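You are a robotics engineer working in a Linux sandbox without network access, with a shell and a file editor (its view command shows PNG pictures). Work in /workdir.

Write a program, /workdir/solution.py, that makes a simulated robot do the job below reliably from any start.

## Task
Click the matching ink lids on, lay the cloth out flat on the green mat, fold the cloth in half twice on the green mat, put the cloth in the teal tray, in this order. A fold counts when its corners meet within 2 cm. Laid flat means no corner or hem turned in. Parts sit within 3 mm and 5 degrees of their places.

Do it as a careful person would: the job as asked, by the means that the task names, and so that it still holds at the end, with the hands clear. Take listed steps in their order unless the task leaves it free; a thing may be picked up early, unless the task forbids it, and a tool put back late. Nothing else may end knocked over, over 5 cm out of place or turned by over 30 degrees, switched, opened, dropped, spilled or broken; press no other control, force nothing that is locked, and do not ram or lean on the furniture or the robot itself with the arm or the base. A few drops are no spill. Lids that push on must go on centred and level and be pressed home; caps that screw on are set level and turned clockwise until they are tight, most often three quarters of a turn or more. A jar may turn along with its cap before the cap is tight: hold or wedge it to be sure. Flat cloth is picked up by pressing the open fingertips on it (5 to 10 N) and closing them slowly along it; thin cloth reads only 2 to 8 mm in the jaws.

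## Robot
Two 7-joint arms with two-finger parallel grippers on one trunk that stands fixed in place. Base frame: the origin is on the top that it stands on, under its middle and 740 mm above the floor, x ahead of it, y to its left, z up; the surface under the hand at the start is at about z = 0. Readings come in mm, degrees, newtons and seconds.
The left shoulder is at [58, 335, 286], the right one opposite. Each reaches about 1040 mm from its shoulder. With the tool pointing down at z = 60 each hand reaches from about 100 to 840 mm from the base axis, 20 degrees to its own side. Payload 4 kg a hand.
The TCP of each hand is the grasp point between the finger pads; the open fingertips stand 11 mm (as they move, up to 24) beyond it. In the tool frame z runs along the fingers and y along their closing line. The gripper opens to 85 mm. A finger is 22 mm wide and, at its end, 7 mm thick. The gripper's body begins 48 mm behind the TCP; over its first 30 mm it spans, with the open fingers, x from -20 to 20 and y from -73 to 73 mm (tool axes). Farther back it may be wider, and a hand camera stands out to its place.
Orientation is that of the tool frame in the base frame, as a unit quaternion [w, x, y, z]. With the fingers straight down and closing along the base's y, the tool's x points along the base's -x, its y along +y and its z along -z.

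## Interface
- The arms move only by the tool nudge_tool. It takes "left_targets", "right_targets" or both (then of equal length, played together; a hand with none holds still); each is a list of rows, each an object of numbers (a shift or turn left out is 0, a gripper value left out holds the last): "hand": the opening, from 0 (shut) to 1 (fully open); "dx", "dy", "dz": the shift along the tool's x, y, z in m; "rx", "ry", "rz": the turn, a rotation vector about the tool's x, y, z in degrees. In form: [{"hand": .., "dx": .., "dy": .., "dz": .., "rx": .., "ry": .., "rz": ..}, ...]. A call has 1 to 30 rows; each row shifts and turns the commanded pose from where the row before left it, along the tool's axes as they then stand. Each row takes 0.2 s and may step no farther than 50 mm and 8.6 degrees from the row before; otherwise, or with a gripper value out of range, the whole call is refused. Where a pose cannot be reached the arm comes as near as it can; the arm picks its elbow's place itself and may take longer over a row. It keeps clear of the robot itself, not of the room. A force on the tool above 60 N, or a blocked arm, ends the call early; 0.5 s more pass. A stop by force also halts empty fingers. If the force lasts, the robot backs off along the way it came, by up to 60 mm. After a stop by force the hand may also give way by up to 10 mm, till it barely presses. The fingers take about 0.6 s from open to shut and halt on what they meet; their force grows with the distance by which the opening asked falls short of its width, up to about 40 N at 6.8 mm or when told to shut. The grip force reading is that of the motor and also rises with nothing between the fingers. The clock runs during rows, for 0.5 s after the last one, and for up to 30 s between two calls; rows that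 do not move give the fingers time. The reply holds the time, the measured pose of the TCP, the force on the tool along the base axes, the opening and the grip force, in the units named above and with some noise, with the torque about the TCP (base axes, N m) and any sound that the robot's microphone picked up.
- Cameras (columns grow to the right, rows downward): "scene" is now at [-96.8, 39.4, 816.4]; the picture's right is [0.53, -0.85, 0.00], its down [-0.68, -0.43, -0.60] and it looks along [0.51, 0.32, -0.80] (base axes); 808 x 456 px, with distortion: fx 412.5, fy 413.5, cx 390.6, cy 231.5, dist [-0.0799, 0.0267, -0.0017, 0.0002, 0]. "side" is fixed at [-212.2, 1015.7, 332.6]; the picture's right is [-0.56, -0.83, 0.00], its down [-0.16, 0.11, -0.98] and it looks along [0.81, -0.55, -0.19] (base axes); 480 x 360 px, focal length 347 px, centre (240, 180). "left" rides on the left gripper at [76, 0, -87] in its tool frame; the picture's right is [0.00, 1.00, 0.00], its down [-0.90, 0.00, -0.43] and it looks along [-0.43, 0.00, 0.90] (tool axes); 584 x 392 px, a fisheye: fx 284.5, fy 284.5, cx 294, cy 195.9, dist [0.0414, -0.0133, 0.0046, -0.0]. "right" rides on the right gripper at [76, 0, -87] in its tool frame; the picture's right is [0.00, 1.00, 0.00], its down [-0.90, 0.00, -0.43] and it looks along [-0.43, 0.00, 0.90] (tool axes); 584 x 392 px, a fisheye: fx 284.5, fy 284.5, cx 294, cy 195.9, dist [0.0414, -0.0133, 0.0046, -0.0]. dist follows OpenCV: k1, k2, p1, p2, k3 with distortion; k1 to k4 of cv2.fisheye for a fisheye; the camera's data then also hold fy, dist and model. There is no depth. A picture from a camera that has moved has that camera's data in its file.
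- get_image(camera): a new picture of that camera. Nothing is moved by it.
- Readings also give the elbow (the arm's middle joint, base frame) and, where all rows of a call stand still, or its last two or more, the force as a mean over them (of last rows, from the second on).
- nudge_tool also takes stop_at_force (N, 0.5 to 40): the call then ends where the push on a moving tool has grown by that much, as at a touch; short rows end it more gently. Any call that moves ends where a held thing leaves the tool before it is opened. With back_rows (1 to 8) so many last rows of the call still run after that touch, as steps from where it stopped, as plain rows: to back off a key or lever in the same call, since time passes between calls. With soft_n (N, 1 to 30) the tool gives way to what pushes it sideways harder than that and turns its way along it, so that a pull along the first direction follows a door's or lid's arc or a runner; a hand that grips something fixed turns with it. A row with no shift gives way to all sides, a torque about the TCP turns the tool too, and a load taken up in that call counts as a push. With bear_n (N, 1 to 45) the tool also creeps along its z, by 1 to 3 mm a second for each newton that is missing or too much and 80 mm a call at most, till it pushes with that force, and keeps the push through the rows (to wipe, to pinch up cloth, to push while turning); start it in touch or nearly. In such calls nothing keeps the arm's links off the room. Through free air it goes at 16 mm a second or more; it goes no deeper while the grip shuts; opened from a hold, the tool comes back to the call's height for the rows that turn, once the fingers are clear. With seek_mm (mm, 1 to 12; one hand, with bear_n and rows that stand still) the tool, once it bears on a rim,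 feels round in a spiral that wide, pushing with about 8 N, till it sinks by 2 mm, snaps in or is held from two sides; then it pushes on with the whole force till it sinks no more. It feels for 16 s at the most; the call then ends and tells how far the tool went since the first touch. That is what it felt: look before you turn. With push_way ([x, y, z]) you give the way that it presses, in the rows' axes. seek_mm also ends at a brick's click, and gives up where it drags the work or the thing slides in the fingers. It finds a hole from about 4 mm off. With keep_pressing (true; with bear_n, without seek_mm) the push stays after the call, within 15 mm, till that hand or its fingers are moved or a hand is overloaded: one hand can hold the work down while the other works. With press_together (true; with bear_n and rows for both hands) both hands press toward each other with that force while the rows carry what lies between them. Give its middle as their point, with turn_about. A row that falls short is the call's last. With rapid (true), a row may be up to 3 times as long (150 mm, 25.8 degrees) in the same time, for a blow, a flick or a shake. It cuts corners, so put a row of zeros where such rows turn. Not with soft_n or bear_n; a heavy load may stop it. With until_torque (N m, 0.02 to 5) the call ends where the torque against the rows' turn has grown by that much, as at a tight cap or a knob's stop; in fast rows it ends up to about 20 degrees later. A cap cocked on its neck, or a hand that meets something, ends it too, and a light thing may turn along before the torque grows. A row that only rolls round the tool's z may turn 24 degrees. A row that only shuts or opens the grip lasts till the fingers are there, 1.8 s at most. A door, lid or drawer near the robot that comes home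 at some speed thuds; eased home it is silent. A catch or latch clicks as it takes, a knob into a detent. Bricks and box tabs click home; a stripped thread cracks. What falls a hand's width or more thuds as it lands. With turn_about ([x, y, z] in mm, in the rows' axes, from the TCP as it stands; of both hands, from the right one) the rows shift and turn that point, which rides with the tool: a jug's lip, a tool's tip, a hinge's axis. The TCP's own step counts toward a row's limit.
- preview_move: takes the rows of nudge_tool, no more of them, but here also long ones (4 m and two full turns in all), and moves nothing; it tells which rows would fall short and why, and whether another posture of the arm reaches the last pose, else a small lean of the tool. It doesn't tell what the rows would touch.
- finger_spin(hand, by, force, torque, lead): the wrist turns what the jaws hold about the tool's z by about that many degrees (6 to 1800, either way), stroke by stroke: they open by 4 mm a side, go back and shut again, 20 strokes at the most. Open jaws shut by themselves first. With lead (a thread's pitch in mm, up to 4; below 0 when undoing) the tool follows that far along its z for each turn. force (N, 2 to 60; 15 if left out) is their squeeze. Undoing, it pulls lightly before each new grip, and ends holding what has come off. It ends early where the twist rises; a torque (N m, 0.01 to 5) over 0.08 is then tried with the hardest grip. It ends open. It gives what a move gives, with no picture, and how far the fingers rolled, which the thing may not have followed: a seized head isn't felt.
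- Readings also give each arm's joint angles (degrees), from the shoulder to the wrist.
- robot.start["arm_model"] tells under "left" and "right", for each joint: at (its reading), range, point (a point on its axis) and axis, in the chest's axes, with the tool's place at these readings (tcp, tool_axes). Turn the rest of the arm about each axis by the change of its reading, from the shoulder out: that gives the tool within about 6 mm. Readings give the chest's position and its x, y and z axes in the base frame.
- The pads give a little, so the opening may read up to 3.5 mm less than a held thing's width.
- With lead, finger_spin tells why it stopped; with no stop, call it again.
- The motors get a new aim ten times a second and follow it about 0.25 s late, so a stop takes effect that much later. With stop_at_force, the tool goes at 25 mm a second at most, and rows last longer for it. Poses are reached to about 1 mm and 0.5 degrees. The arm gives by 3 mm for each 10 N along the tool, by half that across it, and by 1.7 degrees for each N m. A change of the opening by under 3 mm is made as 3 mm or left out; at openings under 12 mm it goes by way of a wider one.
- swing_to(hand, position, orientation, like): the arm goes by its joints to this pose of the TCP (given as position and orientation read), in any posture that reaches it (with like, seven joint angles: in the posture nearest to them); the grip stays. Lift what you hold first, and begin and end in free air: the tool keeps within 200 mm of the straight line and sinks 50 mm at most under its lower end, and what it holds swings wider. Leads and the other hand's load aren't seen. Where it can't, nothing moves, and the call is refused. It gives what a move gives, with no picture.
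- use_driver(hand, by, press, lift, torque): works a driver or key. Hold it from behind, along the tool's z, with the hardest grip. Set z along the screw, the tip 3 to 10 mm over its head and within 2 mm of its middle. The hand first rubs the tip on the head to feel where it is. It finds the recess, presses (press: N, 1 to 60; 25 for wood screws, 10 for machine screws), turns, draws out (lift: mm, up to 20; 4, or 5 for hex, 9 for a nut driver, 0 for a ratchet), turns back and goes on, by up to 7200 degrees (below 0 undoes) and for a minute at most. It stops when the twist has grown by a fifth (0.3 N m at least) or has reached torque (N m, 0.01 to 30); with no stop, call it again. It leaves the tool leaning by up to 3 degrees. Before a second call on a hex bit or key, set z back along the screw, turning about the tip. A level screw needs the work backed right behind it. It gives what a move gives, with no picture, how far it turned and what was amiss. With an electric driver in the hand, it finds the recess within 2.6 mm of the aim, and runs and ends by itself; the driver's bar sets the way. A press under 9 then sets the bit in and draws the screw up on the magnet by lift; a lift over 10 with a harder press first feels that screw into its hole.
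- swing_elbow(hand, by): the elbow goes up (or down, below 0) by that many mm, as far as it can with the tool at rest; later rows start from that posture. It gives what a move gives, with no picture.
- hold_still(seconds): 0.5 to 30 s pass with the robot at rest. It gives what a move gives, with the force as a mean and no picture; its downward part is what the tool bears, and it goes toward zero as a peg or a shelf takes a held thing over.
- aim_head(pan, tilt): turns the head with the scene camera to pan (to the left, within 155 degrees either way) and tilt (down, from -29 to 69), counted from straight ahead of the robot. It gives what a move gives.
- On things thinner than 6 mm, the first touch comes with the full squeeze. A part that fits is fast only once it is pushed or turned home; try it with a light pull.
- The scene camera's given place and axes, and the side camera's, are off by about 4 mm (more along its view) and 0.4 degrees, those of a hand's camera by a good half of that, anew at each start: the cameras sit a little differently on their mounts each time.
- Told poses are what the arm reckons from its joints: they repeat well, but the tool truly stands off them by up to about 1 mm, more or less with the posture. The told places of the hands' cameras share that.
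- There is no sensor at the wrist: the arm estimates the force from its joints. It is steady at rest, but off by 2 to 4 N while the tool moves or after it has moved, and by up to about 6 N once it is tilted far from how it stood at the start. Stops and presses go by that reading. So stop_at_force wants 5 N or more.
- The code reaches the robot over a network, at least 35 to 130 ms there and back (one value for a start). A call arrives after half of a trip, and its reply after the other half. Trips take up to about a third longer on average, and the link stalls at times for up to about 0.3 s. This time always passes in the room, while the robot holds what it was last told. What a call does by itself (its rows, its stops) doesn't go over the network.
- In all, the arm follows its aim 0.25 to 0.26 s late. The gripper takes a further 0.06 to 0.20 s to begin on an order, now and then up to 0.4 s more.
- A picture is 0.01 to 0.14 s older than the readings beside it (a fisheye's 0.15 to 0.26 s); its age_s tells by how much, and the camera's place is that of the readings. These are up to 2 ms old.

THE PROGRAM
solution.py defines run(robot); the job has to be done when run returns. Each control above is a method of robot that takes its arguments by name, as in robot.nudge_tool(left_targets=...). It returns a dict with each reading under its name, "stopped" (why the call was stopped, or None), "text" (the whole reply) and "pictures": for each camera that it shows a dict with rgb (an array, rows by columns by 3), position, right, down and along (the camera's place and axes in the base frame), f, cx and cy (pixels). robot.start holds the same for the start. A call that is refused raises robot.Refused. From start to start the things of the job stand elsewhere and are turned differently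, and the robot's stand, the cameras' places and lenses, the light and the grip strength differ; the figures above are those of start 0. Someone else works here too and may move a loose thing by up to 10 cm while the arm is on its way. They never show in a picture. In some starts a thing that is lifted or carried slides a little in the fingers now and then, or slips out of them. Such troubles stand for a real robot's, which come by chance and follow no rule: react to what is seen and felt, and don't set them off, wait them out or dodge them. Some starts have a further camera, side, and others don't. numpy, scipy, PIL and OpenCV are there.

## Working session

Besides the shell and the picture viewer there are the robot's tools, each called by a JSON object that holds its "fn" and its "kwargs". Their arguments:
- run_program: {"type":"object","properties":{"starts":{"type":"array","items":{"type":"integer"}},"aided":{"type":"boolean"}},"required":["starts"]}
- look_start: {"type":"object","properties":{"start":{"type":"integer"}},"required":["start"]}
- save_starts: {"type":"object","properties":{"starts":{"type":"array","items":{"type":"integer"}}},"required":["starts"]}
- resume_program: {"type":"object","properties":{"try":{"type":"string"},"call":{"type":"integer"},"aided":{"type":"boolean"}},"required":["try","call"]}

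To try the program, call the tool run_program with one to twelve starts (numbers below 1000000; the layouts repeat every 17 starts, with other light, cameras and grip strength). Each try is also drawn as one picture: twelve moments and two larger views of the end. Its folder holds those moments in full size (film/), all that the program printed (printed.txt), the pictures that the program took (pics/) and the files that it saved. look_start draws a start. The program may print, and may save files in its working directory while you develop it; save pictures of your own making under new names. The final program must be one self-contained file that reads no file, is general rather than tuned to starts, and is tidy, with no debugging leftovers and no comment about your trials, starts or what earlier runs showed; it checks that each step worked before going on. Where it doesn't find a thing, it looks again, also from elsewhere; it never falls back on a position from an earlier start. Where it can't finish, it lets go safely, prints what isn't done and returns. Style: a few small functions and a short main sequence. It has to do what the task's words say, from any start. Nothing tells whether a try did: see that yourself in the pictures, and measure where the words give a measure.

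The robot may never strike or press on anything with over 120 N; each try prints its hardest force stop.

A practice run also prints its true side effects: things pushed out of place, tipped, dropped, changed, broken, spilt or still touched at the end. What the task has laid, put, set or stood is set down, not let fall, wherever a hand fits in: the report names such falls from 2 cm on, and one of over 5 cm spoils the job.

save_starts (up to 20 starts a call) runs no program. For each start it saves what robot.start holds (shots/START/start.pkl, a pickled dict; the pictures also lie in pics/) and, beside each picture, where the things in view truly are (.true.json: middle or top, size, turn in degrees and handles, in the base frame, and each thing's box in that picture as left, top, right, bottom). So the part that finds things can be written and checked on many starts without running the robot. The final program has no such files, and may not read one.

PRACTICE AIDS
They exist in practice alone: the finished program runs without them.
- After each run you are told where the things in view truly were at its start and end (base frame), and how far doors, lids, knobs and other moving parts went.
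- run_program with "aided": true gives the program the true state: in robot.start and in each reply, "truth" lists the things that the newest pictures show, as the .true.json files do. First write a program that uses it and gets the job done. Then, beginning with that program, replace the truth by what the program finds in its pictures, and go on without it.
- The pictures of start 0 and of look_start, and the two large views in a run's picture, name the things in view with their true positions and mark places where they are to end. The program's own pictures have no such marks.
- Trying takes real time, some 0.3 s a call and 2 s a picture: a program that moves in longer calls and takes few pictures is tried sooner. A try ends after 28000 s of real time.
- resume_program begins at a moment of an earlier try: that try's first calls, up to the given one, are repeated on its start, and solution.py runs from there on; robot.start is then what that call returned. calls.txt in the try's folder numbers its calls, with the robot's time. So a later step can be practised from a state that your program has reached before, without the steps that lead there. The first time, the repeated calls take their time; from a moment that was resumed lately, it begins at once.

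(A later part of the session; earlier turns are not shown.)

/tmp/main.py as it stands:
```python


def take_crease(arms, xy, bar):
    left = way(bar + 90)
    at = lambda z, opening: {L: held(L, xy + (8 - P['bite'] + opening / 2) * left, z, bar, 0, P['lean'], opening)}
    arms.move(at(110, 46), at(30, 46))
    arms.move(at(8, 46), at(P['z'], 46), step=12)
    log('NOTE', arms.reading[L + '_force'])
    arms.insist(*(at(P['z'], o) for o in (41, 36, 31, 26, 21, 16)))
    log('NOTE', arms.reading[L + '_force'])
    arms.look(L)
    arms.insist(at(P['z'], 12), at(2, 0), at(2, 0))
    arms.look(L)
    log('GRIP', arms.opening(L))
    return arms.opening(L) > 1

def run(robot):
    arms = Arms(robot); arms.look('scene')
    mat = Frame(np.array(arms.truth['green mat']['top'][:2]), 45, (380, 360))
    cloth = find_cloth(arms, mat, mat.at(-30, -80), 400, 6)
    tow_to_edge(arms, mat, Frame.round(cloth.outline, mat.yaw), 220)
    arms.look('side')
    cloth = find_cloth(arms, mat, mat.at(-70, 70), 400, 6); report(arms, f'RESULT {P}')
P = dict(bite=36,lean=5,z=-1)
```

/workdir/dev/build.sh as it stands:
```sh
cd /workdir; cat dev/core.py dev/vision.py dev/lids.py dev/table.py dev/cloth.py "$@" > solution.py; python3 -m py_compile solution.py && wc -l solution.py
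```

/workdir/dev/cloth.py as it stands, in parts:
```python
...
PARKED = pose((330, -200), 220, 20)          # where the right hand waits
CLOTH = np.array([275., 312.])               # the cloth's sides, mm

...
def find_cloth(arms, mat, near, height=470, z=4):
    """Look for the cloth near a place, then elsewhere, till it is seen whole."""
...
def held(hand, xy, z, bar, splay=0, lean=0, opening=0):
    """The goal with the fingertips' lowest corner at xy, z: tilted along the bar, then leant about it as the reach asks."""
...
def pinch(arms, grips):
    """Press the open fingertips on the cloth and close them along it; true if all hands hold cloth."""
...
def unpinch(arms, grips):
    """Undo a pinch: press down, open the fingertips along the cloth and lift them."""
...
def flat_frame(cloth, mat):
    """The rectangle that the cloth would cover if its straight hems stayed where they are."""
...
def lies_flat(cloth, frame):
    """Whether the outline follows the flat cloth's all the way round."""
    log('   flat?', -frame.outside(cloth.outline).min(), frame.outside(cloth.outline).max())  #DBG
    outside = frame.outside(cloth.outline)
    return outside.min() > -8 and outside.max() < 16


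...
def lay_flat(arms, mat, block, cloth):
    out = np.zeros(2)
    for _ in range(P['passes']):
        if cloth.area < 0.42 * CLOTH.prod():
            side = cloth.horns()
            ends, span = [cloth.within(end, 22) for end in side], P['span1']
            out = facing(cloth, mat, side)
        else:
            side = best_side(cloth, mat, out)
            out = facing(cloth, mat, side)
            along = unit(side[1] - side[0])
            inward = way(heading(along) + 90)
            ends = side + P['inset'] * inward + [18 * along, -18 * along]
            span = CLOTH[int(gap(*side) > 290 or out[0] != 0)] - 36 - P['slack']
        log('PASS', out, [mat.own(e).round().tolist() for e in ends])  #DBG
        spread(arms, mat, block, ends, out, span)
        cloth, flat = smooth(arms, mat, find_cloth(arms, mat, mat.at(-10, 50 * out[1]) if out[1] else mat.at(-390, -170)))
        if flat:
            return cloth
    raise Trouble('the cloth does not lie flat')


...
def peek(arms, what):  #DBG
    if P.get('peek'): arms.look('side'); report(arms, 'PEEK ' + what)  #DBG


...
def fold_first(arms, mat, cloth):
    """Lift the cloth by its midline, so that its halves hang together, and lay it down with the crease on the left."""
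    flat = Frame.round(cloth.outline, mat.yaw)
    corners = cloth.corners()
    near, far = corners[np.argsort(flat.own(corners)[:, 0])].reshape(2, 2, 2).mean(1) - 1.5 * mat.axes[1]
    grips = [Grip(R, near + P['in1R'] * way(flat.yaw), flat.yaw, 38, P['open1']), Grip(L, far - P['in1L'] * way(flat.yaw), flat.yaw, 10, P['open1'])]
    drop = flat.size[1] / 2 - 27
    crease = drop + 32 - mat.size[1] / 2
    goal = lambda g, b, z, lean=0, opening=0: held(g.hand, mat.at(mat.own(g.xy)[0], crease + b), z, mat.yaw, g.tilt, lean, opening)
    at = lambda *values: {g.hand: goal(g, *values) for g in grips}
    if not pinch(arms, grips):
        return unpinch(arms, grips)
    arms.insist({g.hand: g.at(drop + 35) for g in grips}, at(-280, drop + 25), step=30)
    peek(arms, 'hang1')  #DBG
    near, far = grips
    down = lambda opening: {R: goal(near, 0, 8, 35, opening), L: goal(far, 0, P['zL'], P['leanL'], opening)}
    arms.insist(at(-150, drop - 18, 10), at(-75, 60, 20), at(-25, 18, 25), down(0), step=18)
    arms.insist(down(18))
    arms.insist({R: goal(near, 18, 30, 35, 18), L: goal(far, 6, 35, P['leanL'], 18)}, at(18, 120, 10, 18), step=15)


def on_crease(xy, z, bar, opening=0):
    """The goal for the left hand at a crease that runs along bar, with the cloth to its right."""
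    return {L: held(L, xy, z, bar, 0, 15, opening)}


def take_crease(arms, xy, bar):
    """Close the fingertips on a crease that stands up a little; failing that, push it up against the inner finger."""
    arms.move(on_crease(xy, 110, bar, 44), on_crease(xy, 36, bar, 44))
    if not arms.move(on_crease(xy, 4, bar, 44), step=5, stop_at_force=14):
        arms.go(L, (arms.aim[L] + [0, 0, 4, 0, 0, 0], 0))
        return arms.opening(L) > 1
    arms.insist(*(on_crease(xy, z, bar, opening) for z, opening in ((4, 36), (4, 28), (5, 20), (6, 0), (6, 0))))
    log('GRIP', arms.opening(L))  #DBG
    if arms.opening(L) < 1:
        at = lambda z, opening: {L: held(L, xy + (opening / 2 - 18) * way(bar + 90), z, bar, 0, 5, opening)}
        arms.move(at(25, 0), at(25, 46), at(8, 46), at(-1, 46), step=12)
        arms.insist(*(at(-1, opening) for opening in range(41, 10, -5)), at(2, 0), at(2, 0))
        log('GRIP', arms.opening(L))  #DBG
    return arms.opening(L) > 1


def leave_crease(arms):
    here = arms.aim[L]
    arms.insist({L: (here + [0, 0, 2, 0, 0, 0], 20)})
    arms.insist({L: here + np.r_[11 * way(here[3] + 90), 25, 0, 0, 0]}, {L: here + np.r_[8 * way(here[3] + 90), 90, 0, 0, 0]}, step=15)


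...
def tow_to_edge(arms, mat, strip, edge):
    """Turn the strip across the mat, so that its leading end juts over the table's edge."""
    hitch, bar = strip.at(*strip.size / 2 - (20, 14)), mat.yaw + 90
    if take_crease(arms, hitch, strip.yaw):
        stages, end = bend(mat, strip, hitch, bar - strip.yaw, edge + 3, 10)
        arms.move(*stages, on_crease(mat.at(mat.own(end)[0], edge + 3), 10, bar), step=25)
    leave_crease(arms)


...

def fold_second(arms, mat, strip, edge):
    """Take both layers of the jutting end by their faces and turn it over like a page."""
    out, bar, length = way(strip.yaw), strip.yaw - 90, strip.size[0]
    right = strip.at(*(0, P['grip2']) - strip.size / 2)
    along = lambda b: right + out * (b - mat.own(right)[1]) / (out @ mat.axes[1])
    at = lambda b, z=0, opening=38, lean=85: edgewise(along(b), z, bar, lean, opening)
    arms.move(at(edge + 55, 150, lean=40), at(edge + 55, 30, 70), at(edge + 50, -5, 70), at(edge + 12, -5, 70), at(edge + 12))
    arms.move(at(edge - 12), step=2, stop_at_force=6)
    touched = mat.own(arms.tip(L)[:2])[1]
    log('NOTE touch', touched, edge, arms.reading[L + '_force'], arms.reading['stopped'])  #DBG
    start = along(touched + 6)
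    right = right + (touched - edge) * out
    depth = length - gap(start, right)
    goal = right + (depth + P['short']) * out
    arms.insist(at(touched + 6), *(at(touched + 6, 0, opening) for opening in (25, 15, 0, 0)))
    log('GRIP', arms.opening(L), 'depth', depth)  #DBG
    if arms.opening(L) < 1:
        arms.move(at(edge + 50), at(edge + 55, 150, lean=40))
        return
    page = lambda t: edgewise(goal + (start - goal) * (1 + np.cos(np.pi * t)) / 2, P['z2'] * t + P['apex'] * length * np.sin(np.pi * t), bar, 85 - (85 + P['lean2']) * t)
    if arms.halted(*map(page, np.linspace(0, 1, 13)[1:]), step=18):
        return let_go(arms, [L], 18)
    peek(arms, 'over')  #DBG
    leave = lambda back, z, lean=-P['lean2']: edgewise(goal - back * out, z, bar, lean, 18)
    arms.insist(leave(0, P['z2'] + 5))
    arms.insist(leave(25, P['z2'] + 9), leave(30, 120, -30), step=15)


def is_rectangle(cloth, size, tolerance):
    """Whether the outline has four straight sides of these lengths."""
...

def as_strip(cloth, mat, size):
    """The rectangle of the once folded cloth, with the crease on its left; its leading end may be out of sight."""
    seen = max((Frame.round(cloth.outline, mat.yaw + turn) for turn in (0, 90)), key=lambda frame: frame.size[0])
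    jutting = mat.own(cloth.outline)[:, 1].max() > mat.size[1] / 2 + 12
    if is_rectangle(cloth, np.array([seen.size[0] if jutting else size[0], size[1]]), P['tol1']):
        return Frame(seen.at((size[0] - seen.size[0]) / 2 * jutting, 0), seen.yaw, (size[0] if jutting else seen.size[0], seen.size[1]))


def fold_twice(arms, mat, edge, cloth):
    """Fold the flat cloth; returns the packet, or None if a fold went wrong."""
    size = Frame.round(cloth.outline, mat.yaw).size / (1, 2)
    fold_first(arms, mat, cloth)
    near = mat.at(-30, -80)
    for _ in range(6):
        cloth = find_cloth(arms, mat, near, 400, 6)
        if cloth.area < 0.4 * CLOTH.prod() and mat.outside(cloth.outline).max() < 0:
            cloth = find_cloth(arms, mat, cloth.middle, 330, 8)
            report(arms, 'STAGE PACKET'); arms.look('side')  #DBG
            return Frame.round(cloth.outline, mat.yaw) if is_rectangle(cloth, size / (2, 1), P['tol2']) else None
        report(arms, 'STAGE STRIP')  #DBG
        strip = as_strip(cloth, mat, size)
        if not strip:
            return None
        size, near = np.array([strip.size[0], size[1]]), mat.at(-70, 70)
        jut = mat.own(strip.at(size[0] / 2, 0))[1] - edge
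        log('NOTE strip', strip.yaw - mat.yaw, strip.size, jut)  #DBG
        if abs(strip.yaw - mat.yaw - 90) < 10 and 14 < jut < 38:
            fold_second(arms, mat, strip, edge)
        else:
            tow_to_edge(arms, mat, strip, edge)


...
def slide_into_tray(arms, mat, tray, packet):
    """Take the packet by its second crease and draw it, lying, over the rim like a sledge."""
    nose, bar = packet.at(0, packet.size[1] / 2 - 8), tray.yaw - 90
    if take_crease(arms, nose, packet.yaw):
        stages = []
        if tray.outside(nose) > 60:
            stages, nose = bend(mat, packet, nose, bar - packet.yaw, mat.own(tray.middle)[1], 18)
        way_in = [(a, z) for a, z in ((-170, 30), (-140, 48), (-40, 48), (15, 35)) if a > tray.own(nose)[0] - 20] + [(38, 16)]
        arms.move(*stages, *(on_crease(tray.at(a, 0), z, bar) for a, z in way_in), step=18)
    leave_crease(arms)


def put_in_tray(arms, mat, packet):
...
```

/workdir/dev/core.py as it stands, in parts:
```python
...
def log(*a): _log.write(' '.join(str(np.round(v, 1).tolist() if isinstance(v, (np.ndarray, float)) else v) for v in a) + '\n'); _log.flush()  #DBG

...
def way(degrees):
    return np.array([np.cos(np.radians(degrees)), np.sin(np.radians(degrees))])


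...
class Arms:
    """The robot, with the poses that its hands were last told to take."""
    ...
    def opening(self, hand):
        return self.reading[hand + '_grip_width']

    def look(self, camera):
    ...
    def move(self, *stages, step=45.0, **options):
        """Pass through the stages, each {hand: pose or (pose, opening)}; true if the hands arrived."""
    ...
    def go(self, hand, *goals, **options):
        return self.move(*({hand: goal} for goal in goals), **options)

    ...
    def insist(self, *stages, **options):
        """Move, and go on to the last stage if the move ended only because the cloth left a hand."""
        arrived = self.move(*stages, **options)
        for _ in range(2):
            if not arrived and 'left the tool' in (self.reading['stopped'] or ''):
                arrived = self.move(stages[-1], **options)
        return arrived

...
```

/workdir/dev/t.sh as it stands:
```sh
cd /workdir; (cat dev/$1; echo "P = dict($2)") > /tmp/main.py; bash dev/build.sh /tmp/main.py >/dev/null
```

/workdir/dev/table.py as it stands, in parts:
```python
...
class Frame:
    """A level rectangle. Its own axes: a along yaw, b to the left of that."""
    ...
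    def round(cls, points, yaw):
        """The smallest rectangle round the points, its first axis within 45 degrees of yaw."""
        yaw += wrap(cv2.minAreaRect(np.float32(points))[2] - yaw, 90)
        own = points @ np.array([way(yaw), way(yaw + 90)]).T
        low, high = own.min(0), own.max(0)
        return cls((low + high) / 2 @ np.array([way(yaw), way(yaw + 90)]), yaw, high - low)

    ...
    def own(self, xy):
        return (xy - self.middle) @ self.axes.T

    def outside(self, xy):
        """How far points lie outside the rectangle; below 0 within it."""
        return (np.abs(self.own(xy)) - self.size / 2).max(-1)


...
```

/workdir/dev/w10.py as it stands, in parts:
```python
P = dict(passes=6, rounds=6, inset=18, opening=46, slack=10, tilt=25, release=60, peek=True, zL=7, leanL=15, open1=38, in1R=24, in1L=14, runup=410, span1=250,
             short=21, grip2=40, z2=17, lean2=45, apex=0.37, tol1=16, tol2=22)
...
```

{"fn": "resume_program", "kwargs": {"try": "094_start6", "call": 100, "aided": true}}

```text
start 6: the program ran to its end; ended at 343 s after 56 calls; force stops 0; side effects: none; picture: runs/109_start6/film.png
truly, at the start (base frame, mm): ink pad block middle [422.0, 308.0, 13.0], turned -132.0 degrees; red ink pad lid middle [294.0, 296.0, 8.0], turned -1.0 degrees; green ink pad lid middle [398.0, 469.0, 8.0], turned -170.0 degrees; blue ink pad lid middle [345.0, 378.0, 8.0], turned -127.0 degrees; cloth middle [510.0, 174.0, 19.0], its own corners [[578.0, 130.0, 1.0], [493.0, 73.0, 1.0], [384.0, 180.0, 1.0], [574.0, 274.0, 2.0]], 32% lying open; green mat top [677.0, 500.0, 2.0], turned -135.0 degrees; cloth tray top [897.0, 734.0, 4.0], turned -132.0 degrees
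truly, at the end (base frame, mm): ink pad block middle [422.0, 308.0, 13.0], turned -132.0 degrees; red ink pad lid middle [294.0, 296.0, 8.0], turned -1.0 degrees; green ink pad lid middle [398.0, 469.0, 8.0], turned -170.0 degrees; blue ink pad lid middle [345.0, 378.0, 8.0], turned -127.0 degrees; cloth middle [884.0, 716.0, 8.0], its own corners [[887.0, 614.0, 17.0], [889.0, 616.0, 14.0], [890.0, 611.0, 6.0], [908.0, 637.0, 13.0]], 27% lying open; green mat top [677.0, 500.0, 2.0], turned -135.0 degrees; cloth tray top [897.0, 734.0, 4.0], turned -132.0 degrees; teal tray middle [897.0, 734.0, 13.0], turned -132.0 degrees
```

```bash
cd /workdir; d=$(ls -d runs/* | tail -1); echo $d; grep -v "^\[\|^   green\|resync\|^   cloth" $d/log.txt | cut -c1-200; grep -o "stopped in.\{80\}" $d/log.txt; python3 dev/stage.py ${d:5:3} 300 'STAGE FLAT' XXX - 200 0
```

```text
runs/109_start6
   flat? 0.2 8.4
FLAWS [-30.2, 3.5] -0.6 [275.0, 312.0] [(-2, [-1, 0]), (-2, [1, 0]), (-2, [0, -1]), (-3, [-1, -1]), (-4, [1, -1]), (-6, [-1, 1]), (-6, [0, 1]), (-7, [1, 1])]
STAGE FLAT [[110, -157, 3], [-163, -153, 9], [-166, 162, 3], [112, 160, 9]] pairs [274.0, 278.0] all 422 open 1.0
NOTE [[-5.2, -1.6, 11.5], [-2.6, -2.9, 12.8]]
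GRIP [(3.3, np.float64(38.0)), (3.7, np.float64(10.0))]
PEEK hang1 [[117, -288, 31], [-151, -281, 25], [-165, -279, 21], [112, -284, 26]] pairs [8.0, 15.0] all 282 open 0.1
STAGE STRIP [[112, -153, 4], [-154, -153, 8], [-167, -156, 4], [112, -149, 3]] pairs [4.0, 14.0] all 279 open 0.5
VERDICT [283.2, 162.3] [160.2, 271.6, 159.1, 276.9] [-2.0, -11.6, -3.2, -6.3] 6.1 -0.8 53.0
NOTE strip 0.5 [282.7, 162.9] -293.8
GRIP 0.0
GRIP 3.0
NOTE tow 112.3 202.7 [-141.3, 225.5]
STAGE STRIP [[-3, 242, -11], [-9, -22, 8], [-7, -34, 4], [-5, 240, -13]] pairs [4.0, 13.0] all 276 open 0.5
VERDICT [231.4, 162.3] [223.8, 158.0, 228.0, 158.1] [-7.6, -4.2, -3.4, -4.2] 3.1 3.0 43.2
NOTE strip 89.1 [282.7, 162.7] 28.7
NOTE touch 219.0 222.5 [-0.3, 1.0, 2.8] stopped in row 13 (left hand): the force on the tool changed by as much as was asked; the commanded pose now lies on the row's line, as far along as the tool go
GRIP 3.0 depth 22.0
PEEK over [[-4, -5, 32], [-10, -23, 16], [-7, -34, 4], [-8, 3, 41]] pairs [13.0, 17.0] all 52 open 0.3
STAGE PACKET [[-8, -29, 14], [-11, -26, 12], [-7, -34, 4], [-4, -17, 14]] pairs [13.0, 12.0] all 20 open 0.3
VERDICT [141.3, 162.3] [138.0, 155.9, 143.4, 159.1] [-3.4, -6.3, 2.1, -3.2] 6.4 8.0 27.3
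GRIP 1.9
NOTE tow 23.6 127.2 [65.7, 9.0]
STAGE TRAY [[229, -68, 17], [232, -68, 14], [229, -72, 6], [260, -66, 13]] pairs [31.0, 9.0] all 32 open 0.3
NOTE tray -5.4
VERDICT [165.5, 145.5] [177.5, 155.2, 179.4, 188.1] [32.0, -10.3, 34.0, 22.6] 23.5 22.7 39.9
stopped in row 13 (left hand): the force on the tool changed by as much as was asked; the 
stopped in row 13 (left hand): the force on the tool changed by as much as was asked; the 
```

View /tmp/a.png

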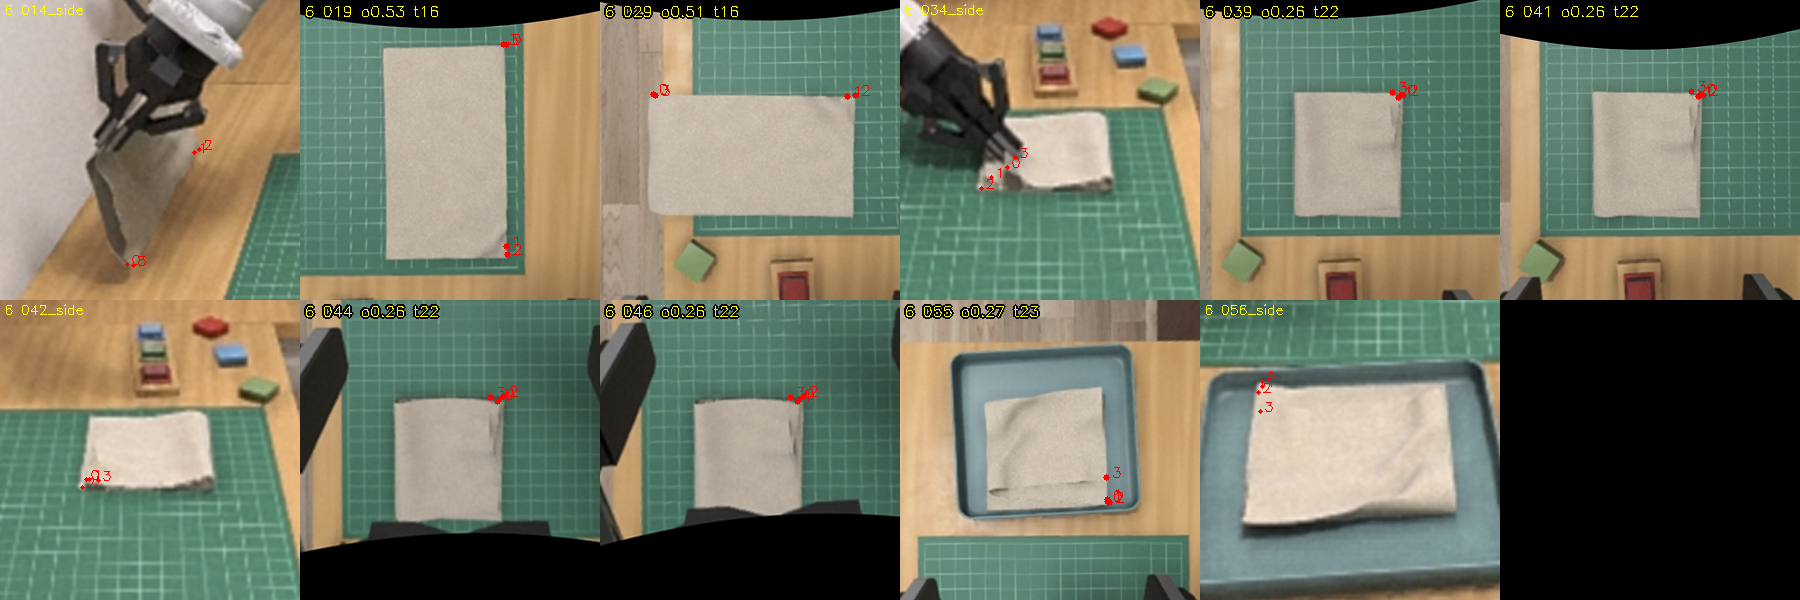

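```bash
cd /workdir; python3 - <<'EOF'
s=open('dev/cloth.py').read()
def sub(a,b):
    global s
    assert s.count(a)==1,(s.count(a),a)
    s=s.replace(a,b)
def cut(a,b,new):
    global s
    i=s.index(a); j=s.index(b,i) if b else len(s)
    s=s[:i]+new+s[j:]
sub("np.array([275., 312.])","np.array([277., 316.])")
sub("outside.min() > -8 and outside.max() < 16","outside.min() > -9.5 and outside.max() < 15")
sub("- 36 - P['slack']","- 39 - P['slack']")
cut("    goal = lambda g, b, z, lean=0","def on_crease(",'''    at = lambda b, z, lean=0, opening=0: {g.hand: held(g.hand, mat.at(mat.own(g.xy)[0], crease + b), z, mat.yaw, g.tilt, lean, opening) for g in grips}
    if not pinch(arms, grips):
        return unpinch(arms, grips)
    arms.insist({g.hand: g.at(drop + 35) for g in grips}, at(-280, drop + 25), step=30)
    peek(arms, 'hang1')  #DBG
    arms.insist(at(-150, drop - 18, 10), at(-75, 60, 25), at(-25, 18, 35), at(0, 8, 35), step=18)
    arms.insist(at(0, 8, 35, 18))
    arms.insist(at(18, 30, 35, 18), at(18, 120, 10, 18), step=15)


''')
cut("def take_crease(","def leave_crease(",'''def take_crease(arms, xy, bar, layers):
    """Rest one fingertip on the cloth at xy and push the crease up against it with the other, so that all layers are held."""
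    at = lambda z, opening: {L: held(L, xy + opening / 2 * way(bar + 90), 2.2 * layers + z, bar, 0, 5, opening)}
    arms.move(at(110, 46), at(30, 46))
    if arms.move(at(8, 46), step=5, stop_at_force=14):
        arms.move(at(-5.5, 46), step=7)
        log('NOTE', arms.reading[L + '_force'])  #DBG
        arms.insist(*(at(-5.5, opening) for opening in range(41, 10, -5)), at(-2.5, 0), at(-2.5, 0))
    else:
        arms.go(L, (arms.aim[L], 0))
    if P.get('peek2'): arms.look(L)  #DBG
    log('GRIP', arms.opening(L))  #DBG
    return arms.opening(L) > 1


''')
sub("strip.at(*strip.size / 2 - (20, 14))","strip.at(*strip.size / 2 - (20, P['bite1']))")
sub("take_crease(arms, hitch, strip.yaw)","take_crease(arms, hitch, strip.yaw, 2)")
sub("""edge + 3, 10)
        arms.move(*stages, on_crease(mat.at(mat.own(end)[0], edge + 3), 10, bar), step=25)""","""edge + 1, 10)
        arms.move(*stages, on_crease(mat.at(mat.own(end)[0], edge + 1), 10, bar), step=25)""")
sub("packet.at(0, packet.size[1] / 2 - 8)","packet.at(P['aside'], packet.size[1] / 2 - P['bite2'])")
sub("take_crease(arms, nose, packet.yaw)","take_crease(arms, nose, packet.yaw, 4)")
sub("(15, 35)) if a > tray.own(nose)[0] - 20] + [(38, 16)]","(10, 35)) if a > tray.own(nose)[0] - 20] + [(P['nose'], 16)]")
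cut("def as_strip(","def fold_twice(",'''def as_strip(cloth, mat, size):
    """The rectangle of the once folded cloth, with the crease on its left; its leading end may be out of sight."""
    seen = max((Frame.round(cloth.outline, mat.yaw + turn) for turn in (0, 90)), key=lambda frame: frame.size[0])
    jutting = mat.own(cloth.outline)[:, 1].max() > mat.size[1] / 2 + 12
    if is_rectangle(cloth, np.array([seen.size[0] - 3 if jutting else size[0], size[1]]), P['tol1']):
        return Frame(seen.at((size[0] + 3 - seen.size[0]) / 2 * jutting, 0), seen.yaw, size)


''')
sub("size = Frame.round(cloth.outline, mat.yaw).size / (1, 2)","size = flat_frame(cloth, mat).size / (1, 2)")
sub("        size, near = np.array([strip.size[0], size[1]]), mat.at(-70, 70)\n","")
sub("""            fold_second(arms, mat, strip, edge)
        else:
            tow_to_edge(arms, mat, strip, edge)
""","""            fold_second(arms, mat, strip, edge)
        else:
            tow_to_edge(arms, mat, strip, edge)
        near = mat.at(-70, 70)
""")
open('dev/cloth.py','w').write(s)
EOF
cat > dev/w13.py <<'EOF'


def run(robot):
    arms = Arms(robot); arms.look('scene')
    mat = Frame(np.array(arms.truth['green mat']['top'][:2]), 45, (380, 360))
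    cloth = find_cloth(arms, mat, mat.at(-80, 40), 330, 8)
    put_in_tray(arms, mat, Frame.round(cloth.outline, mat.yaw))
EOF
bash dev/t.sh w13.py "bite2=32,aside=0,nose=38,peek2=1"
```

```text
(no output)
```

{"fn": "resume_program", "kwargs": {"try": "109_start6", "call": 142, "aided": true}}

```text
start 6: the program crashed; ended at 414 s after 57 calls; force stops 1, the hardest at 60 N; side effects: none; picture: runs/110_start6/film.png
truly, at the start (base frame, mm): ink pad block middle [422.0, 308.0, 13.0], turned -132.0 degrees; red ink pad lid middle [294.0, 296.0, 8.0], turned -1.0 degrees; green ink pad lid middle [398.0, 469.0, 8.0], turned -170.0 degrees; blue ink pad lid middle [345.0, 378.0, 8.0], turned -127.0 degrees; cloth middle [510.0, 174.0, 19.0], its own corners [[578.0, 130.0, 1.0], [493.0, 73.0, 1.0], [384.0, 180.0, 1.0], [574.0, 274.0, 2.0]], 32% lying open; green mat top [677.0, 500.0, 2.0], turned -135.0 degrees; cloth tray top [897.0, 734.0, 4.0], turned -132.0 degrees
truly, at the end (base frame, mm): ink pad block middle [422.0, 308.0, 13.0], turned -132.0 degrees; red ink pad lid middle [294.0, 296.0, 8.0], turned -1.0 degrees; green ink pad lid middle [398.0, 469.0, 8.0], turned -170.0 degrees; blue ink pad lid middle [345.0, 378.0, 8.0], turned -127.0 degrees; cloth middle [1022.0, 741.0, 8.0], its own corners [[994.0, 642.0, 17.0], [994.0, 648.0, 13.0], [994.0, 644.0, 6.0], [1020.0, 650.0, 16.0]], 28% lying open; green mat top [677.0, 500.0, 2.0], turned -135.0 degrees; cloth tray top [1046.0, 754.0, 4.0], turned -150.0 degrees
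Traceback (most recent call last):
  File "solution.py", line 1182, in run
    put_in_tray(arms, mat, Frame.round(cloth.outline, mat.yaw))
    ~~~~~~~~~~~^^^^^^^^^^^^^^^^^^^^^^^^^^^^^^^^^^^^^^^^^^^^^^^^
  File "solution.py", line 1168, in put_in_tray
    cloth = find_cloth(arms, mat, near - 50 * way(yaw + 90), 380, 10)
  File "solution.py", line 677, in find_cloth
    raise Trouble('the cloth cannot be found')
<run_path>.Trouble: the cloth cannot be found
```

```bash
cd /workdir; d=$(ls -d runs/* | tail -1); echo $d; grep -v "^\[\|^   green\|resync\|^   cloth" $d/log.txt | cut -c1-200; grep -o "stopped in.\{80\}" $d/log.txt; python3 dev/stage.py ${d:5:3} 300 'NOTE' XXX - 150 1
```

```text
runs/110_start6
NOTE [-0.7, 0.0, 1.0]
GRIP 2.2
NOTE tow 63.7 140.1 [115.2, 14.6]
STAGE TRAY [[226, -67, 17], [228, -62, 13], [226, -65, 6], [259, -68, 15]] pairs [33.0, 8.0] all 34 open 0.3
NOTE tray 1.0
VERDICT [165.5, 145.3] [180.4, 161.3, 179.8, 185.6] [35.1, -4.2, 34.5, 20.2] 23.9 29.6 39.1
NOTE [-1.8, -2.3, 2.4]
GRIP 25.5
STAGE TRAY [[325, -124, 17], [329, -120, 13], [326, -122, 6], [349, -136, 16]] pairs [27.0, 8.0] all 28 open 0.3
NOTE tray 65.2
VERDICT [185.8, 201.2] [125.8, 166.5, 83.9, 164.1] [-60.0, -34.7, -101.9, -37.1] 5.7 24.9 20.7
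NOTE [-1.7, -1.1, 0.8]
GRIP 0.0
stopped in row 12 (left hand): the force on the tool passed its limit at 60 N (the reading
```

View /tmp/a.png

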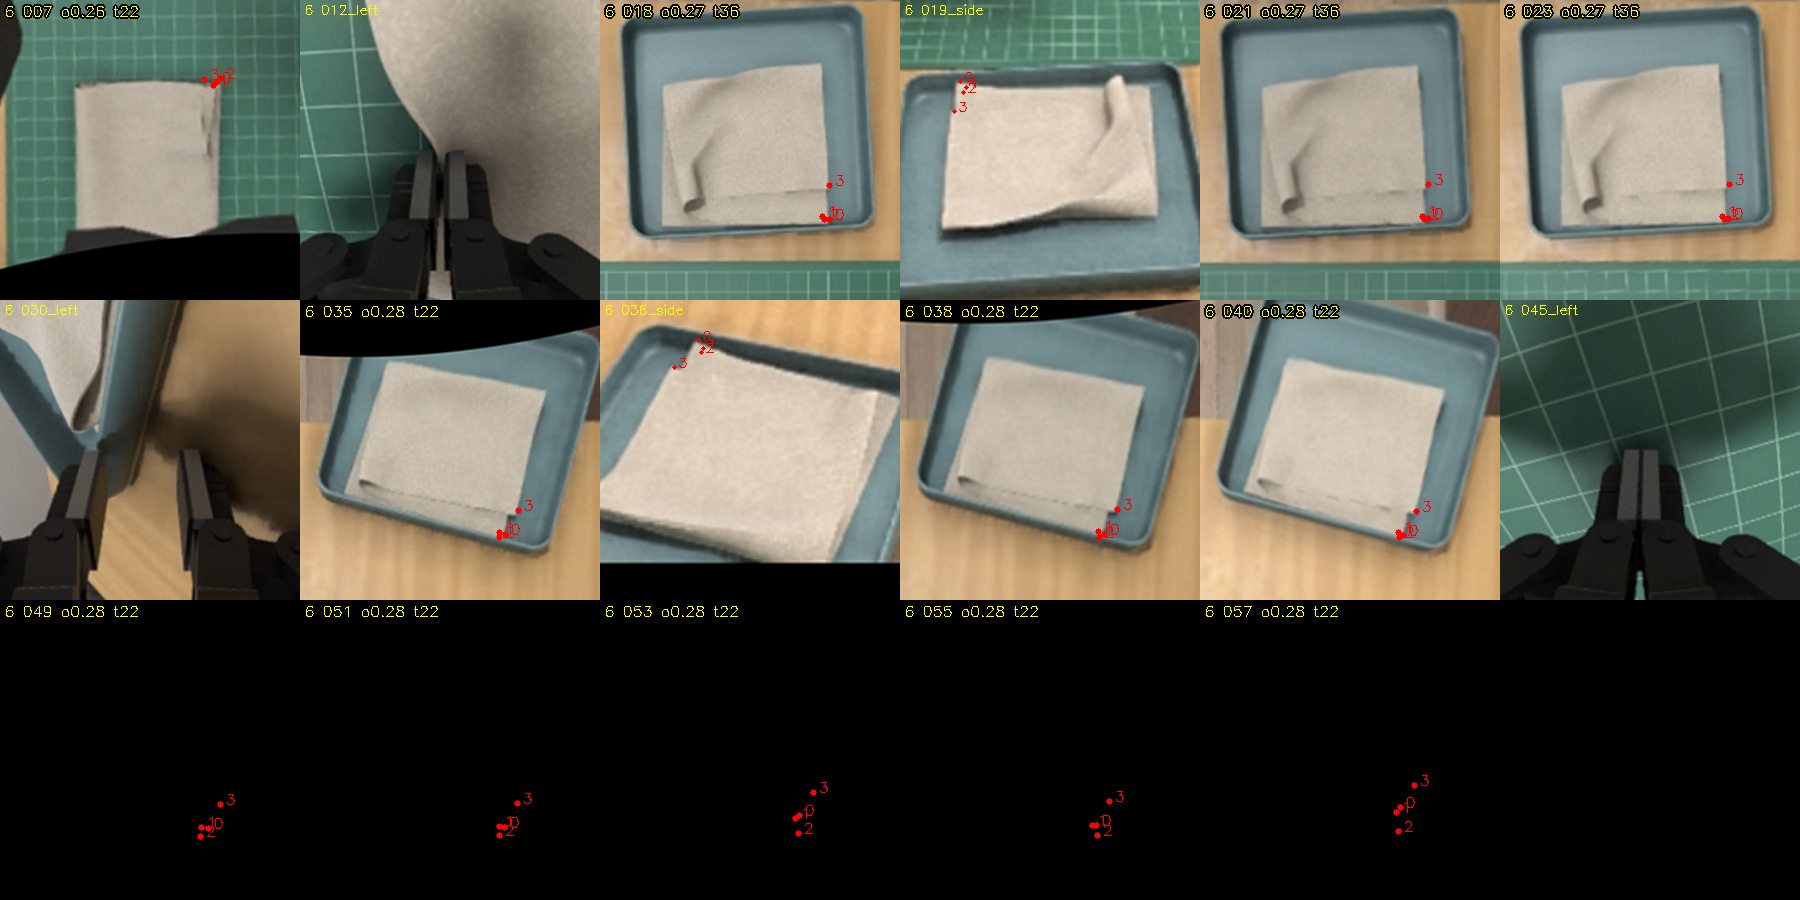

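```bash
cd /workdir; ls; ls dev; wc -l dev/*.py | tail -50; cat dev/build.sh dev/t.sh
```

```text
__pycache__
dev
pics
runs
shots
solution.py
start0
build.sh
cloth.py
cloth_037.py
cloth_038.py
cloth_057.py
cloth_085.py
cloth_093.py
colstat.py
core.py
crop.py
e1.py
e2.py
e3.py
e4.py
e5.py
e6.py
e7.py
e8.py
e8b.py
e9.py
fake.py
geo.py
grid.py
hand.py
held.py
last.sh
lastlooks.sh
lib.py
lids.py
load.py
m1.py
m2.py
padgeo.py
seq.py
sheet.py
showmask.py
stage.py
story.py
t.sh
table.py
tcal.py
tips.py
tlid.py
tmask.py
top.py
trim.py
ttable.py
tv.py
vision.py
w1.py
w10.py
w11.py
w12.py
w13.py
w2.py
w3.py
w4.py
w5.py
w6.py
w7.py
w8.py
w9.py
x0.py
x1.py
x10.py
x11.py
x2.py
x3.py
x4.py
x5.py
x6.py
x7.py
x8.py
x9.py
y1.py
y2.py
y3.py
y4.py
y5.py
y6.py
y7.py
y8.py
y9.py
z1.py
z2.py
z3.py
z4.py
z5.py
z6.py
z7.py
z8.py
z9.py
zc.py
zoom.py
    11 dev/trim.py
    29 dev/ttable.py
    24 dev/tv.py
    87 dev/vision.py
    26 dev/w1.py
    12 dev/w10.py
     9 dev/w11.py
    23 dev/w12.py
     7 dev/w13.py
    40 dev/w2.py
    33 dev/w3.py
    37 dev/w4.py
    54 dev/w5.py
    34 dev/w6.py
    20 dev/w7.py
    12 dev/w8.py
    22 dev/w9.py
    21 dev/x0.py
    39 dev/x1.py
    93 dev/x10.py
   101 dev/x11.py
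    49 dev/x2.py
    42 dev/x3.py
    16 dev/x4.py
    54 dev/x5.py
    43 dev/x6.py
    80 dev/x7.py
    80 dev/x8.py
   103 dev/x9.py
    19 dev/y1.py
    15 dev/y2.py
    20 dev/y3.py
    67 dev/y4.py
    15 dev/y5.py
    47 dev/y6.py
    52 dev/y7.py
    43 dev/y8.py
    36 dev/y9.py
    28 dev/z1.py
    29 dev/z2.py
    44 dev/z3.py
    46 dev/z4.py
    34 dev/z5.py
    46 dev/z6.py
    35 dev/z7.py
    25 dev/z8.py
    35 dev/z9.py
    15 dev/zc.py
    19 dev/zoom.py
  6080 total
cd /workdir; cat dev/core.py dev/vision.py dev/lids.py dev/table.py dev/cloth.py "$@" > solution.py; python3 -m py_compile solution.py && wc -l solution.py
cd /workdir; (cat dev/$1; echo "P = dict($2)") > /tmp/main.py; bash dev/build.sh /tmp/main.py >/dev/null
```

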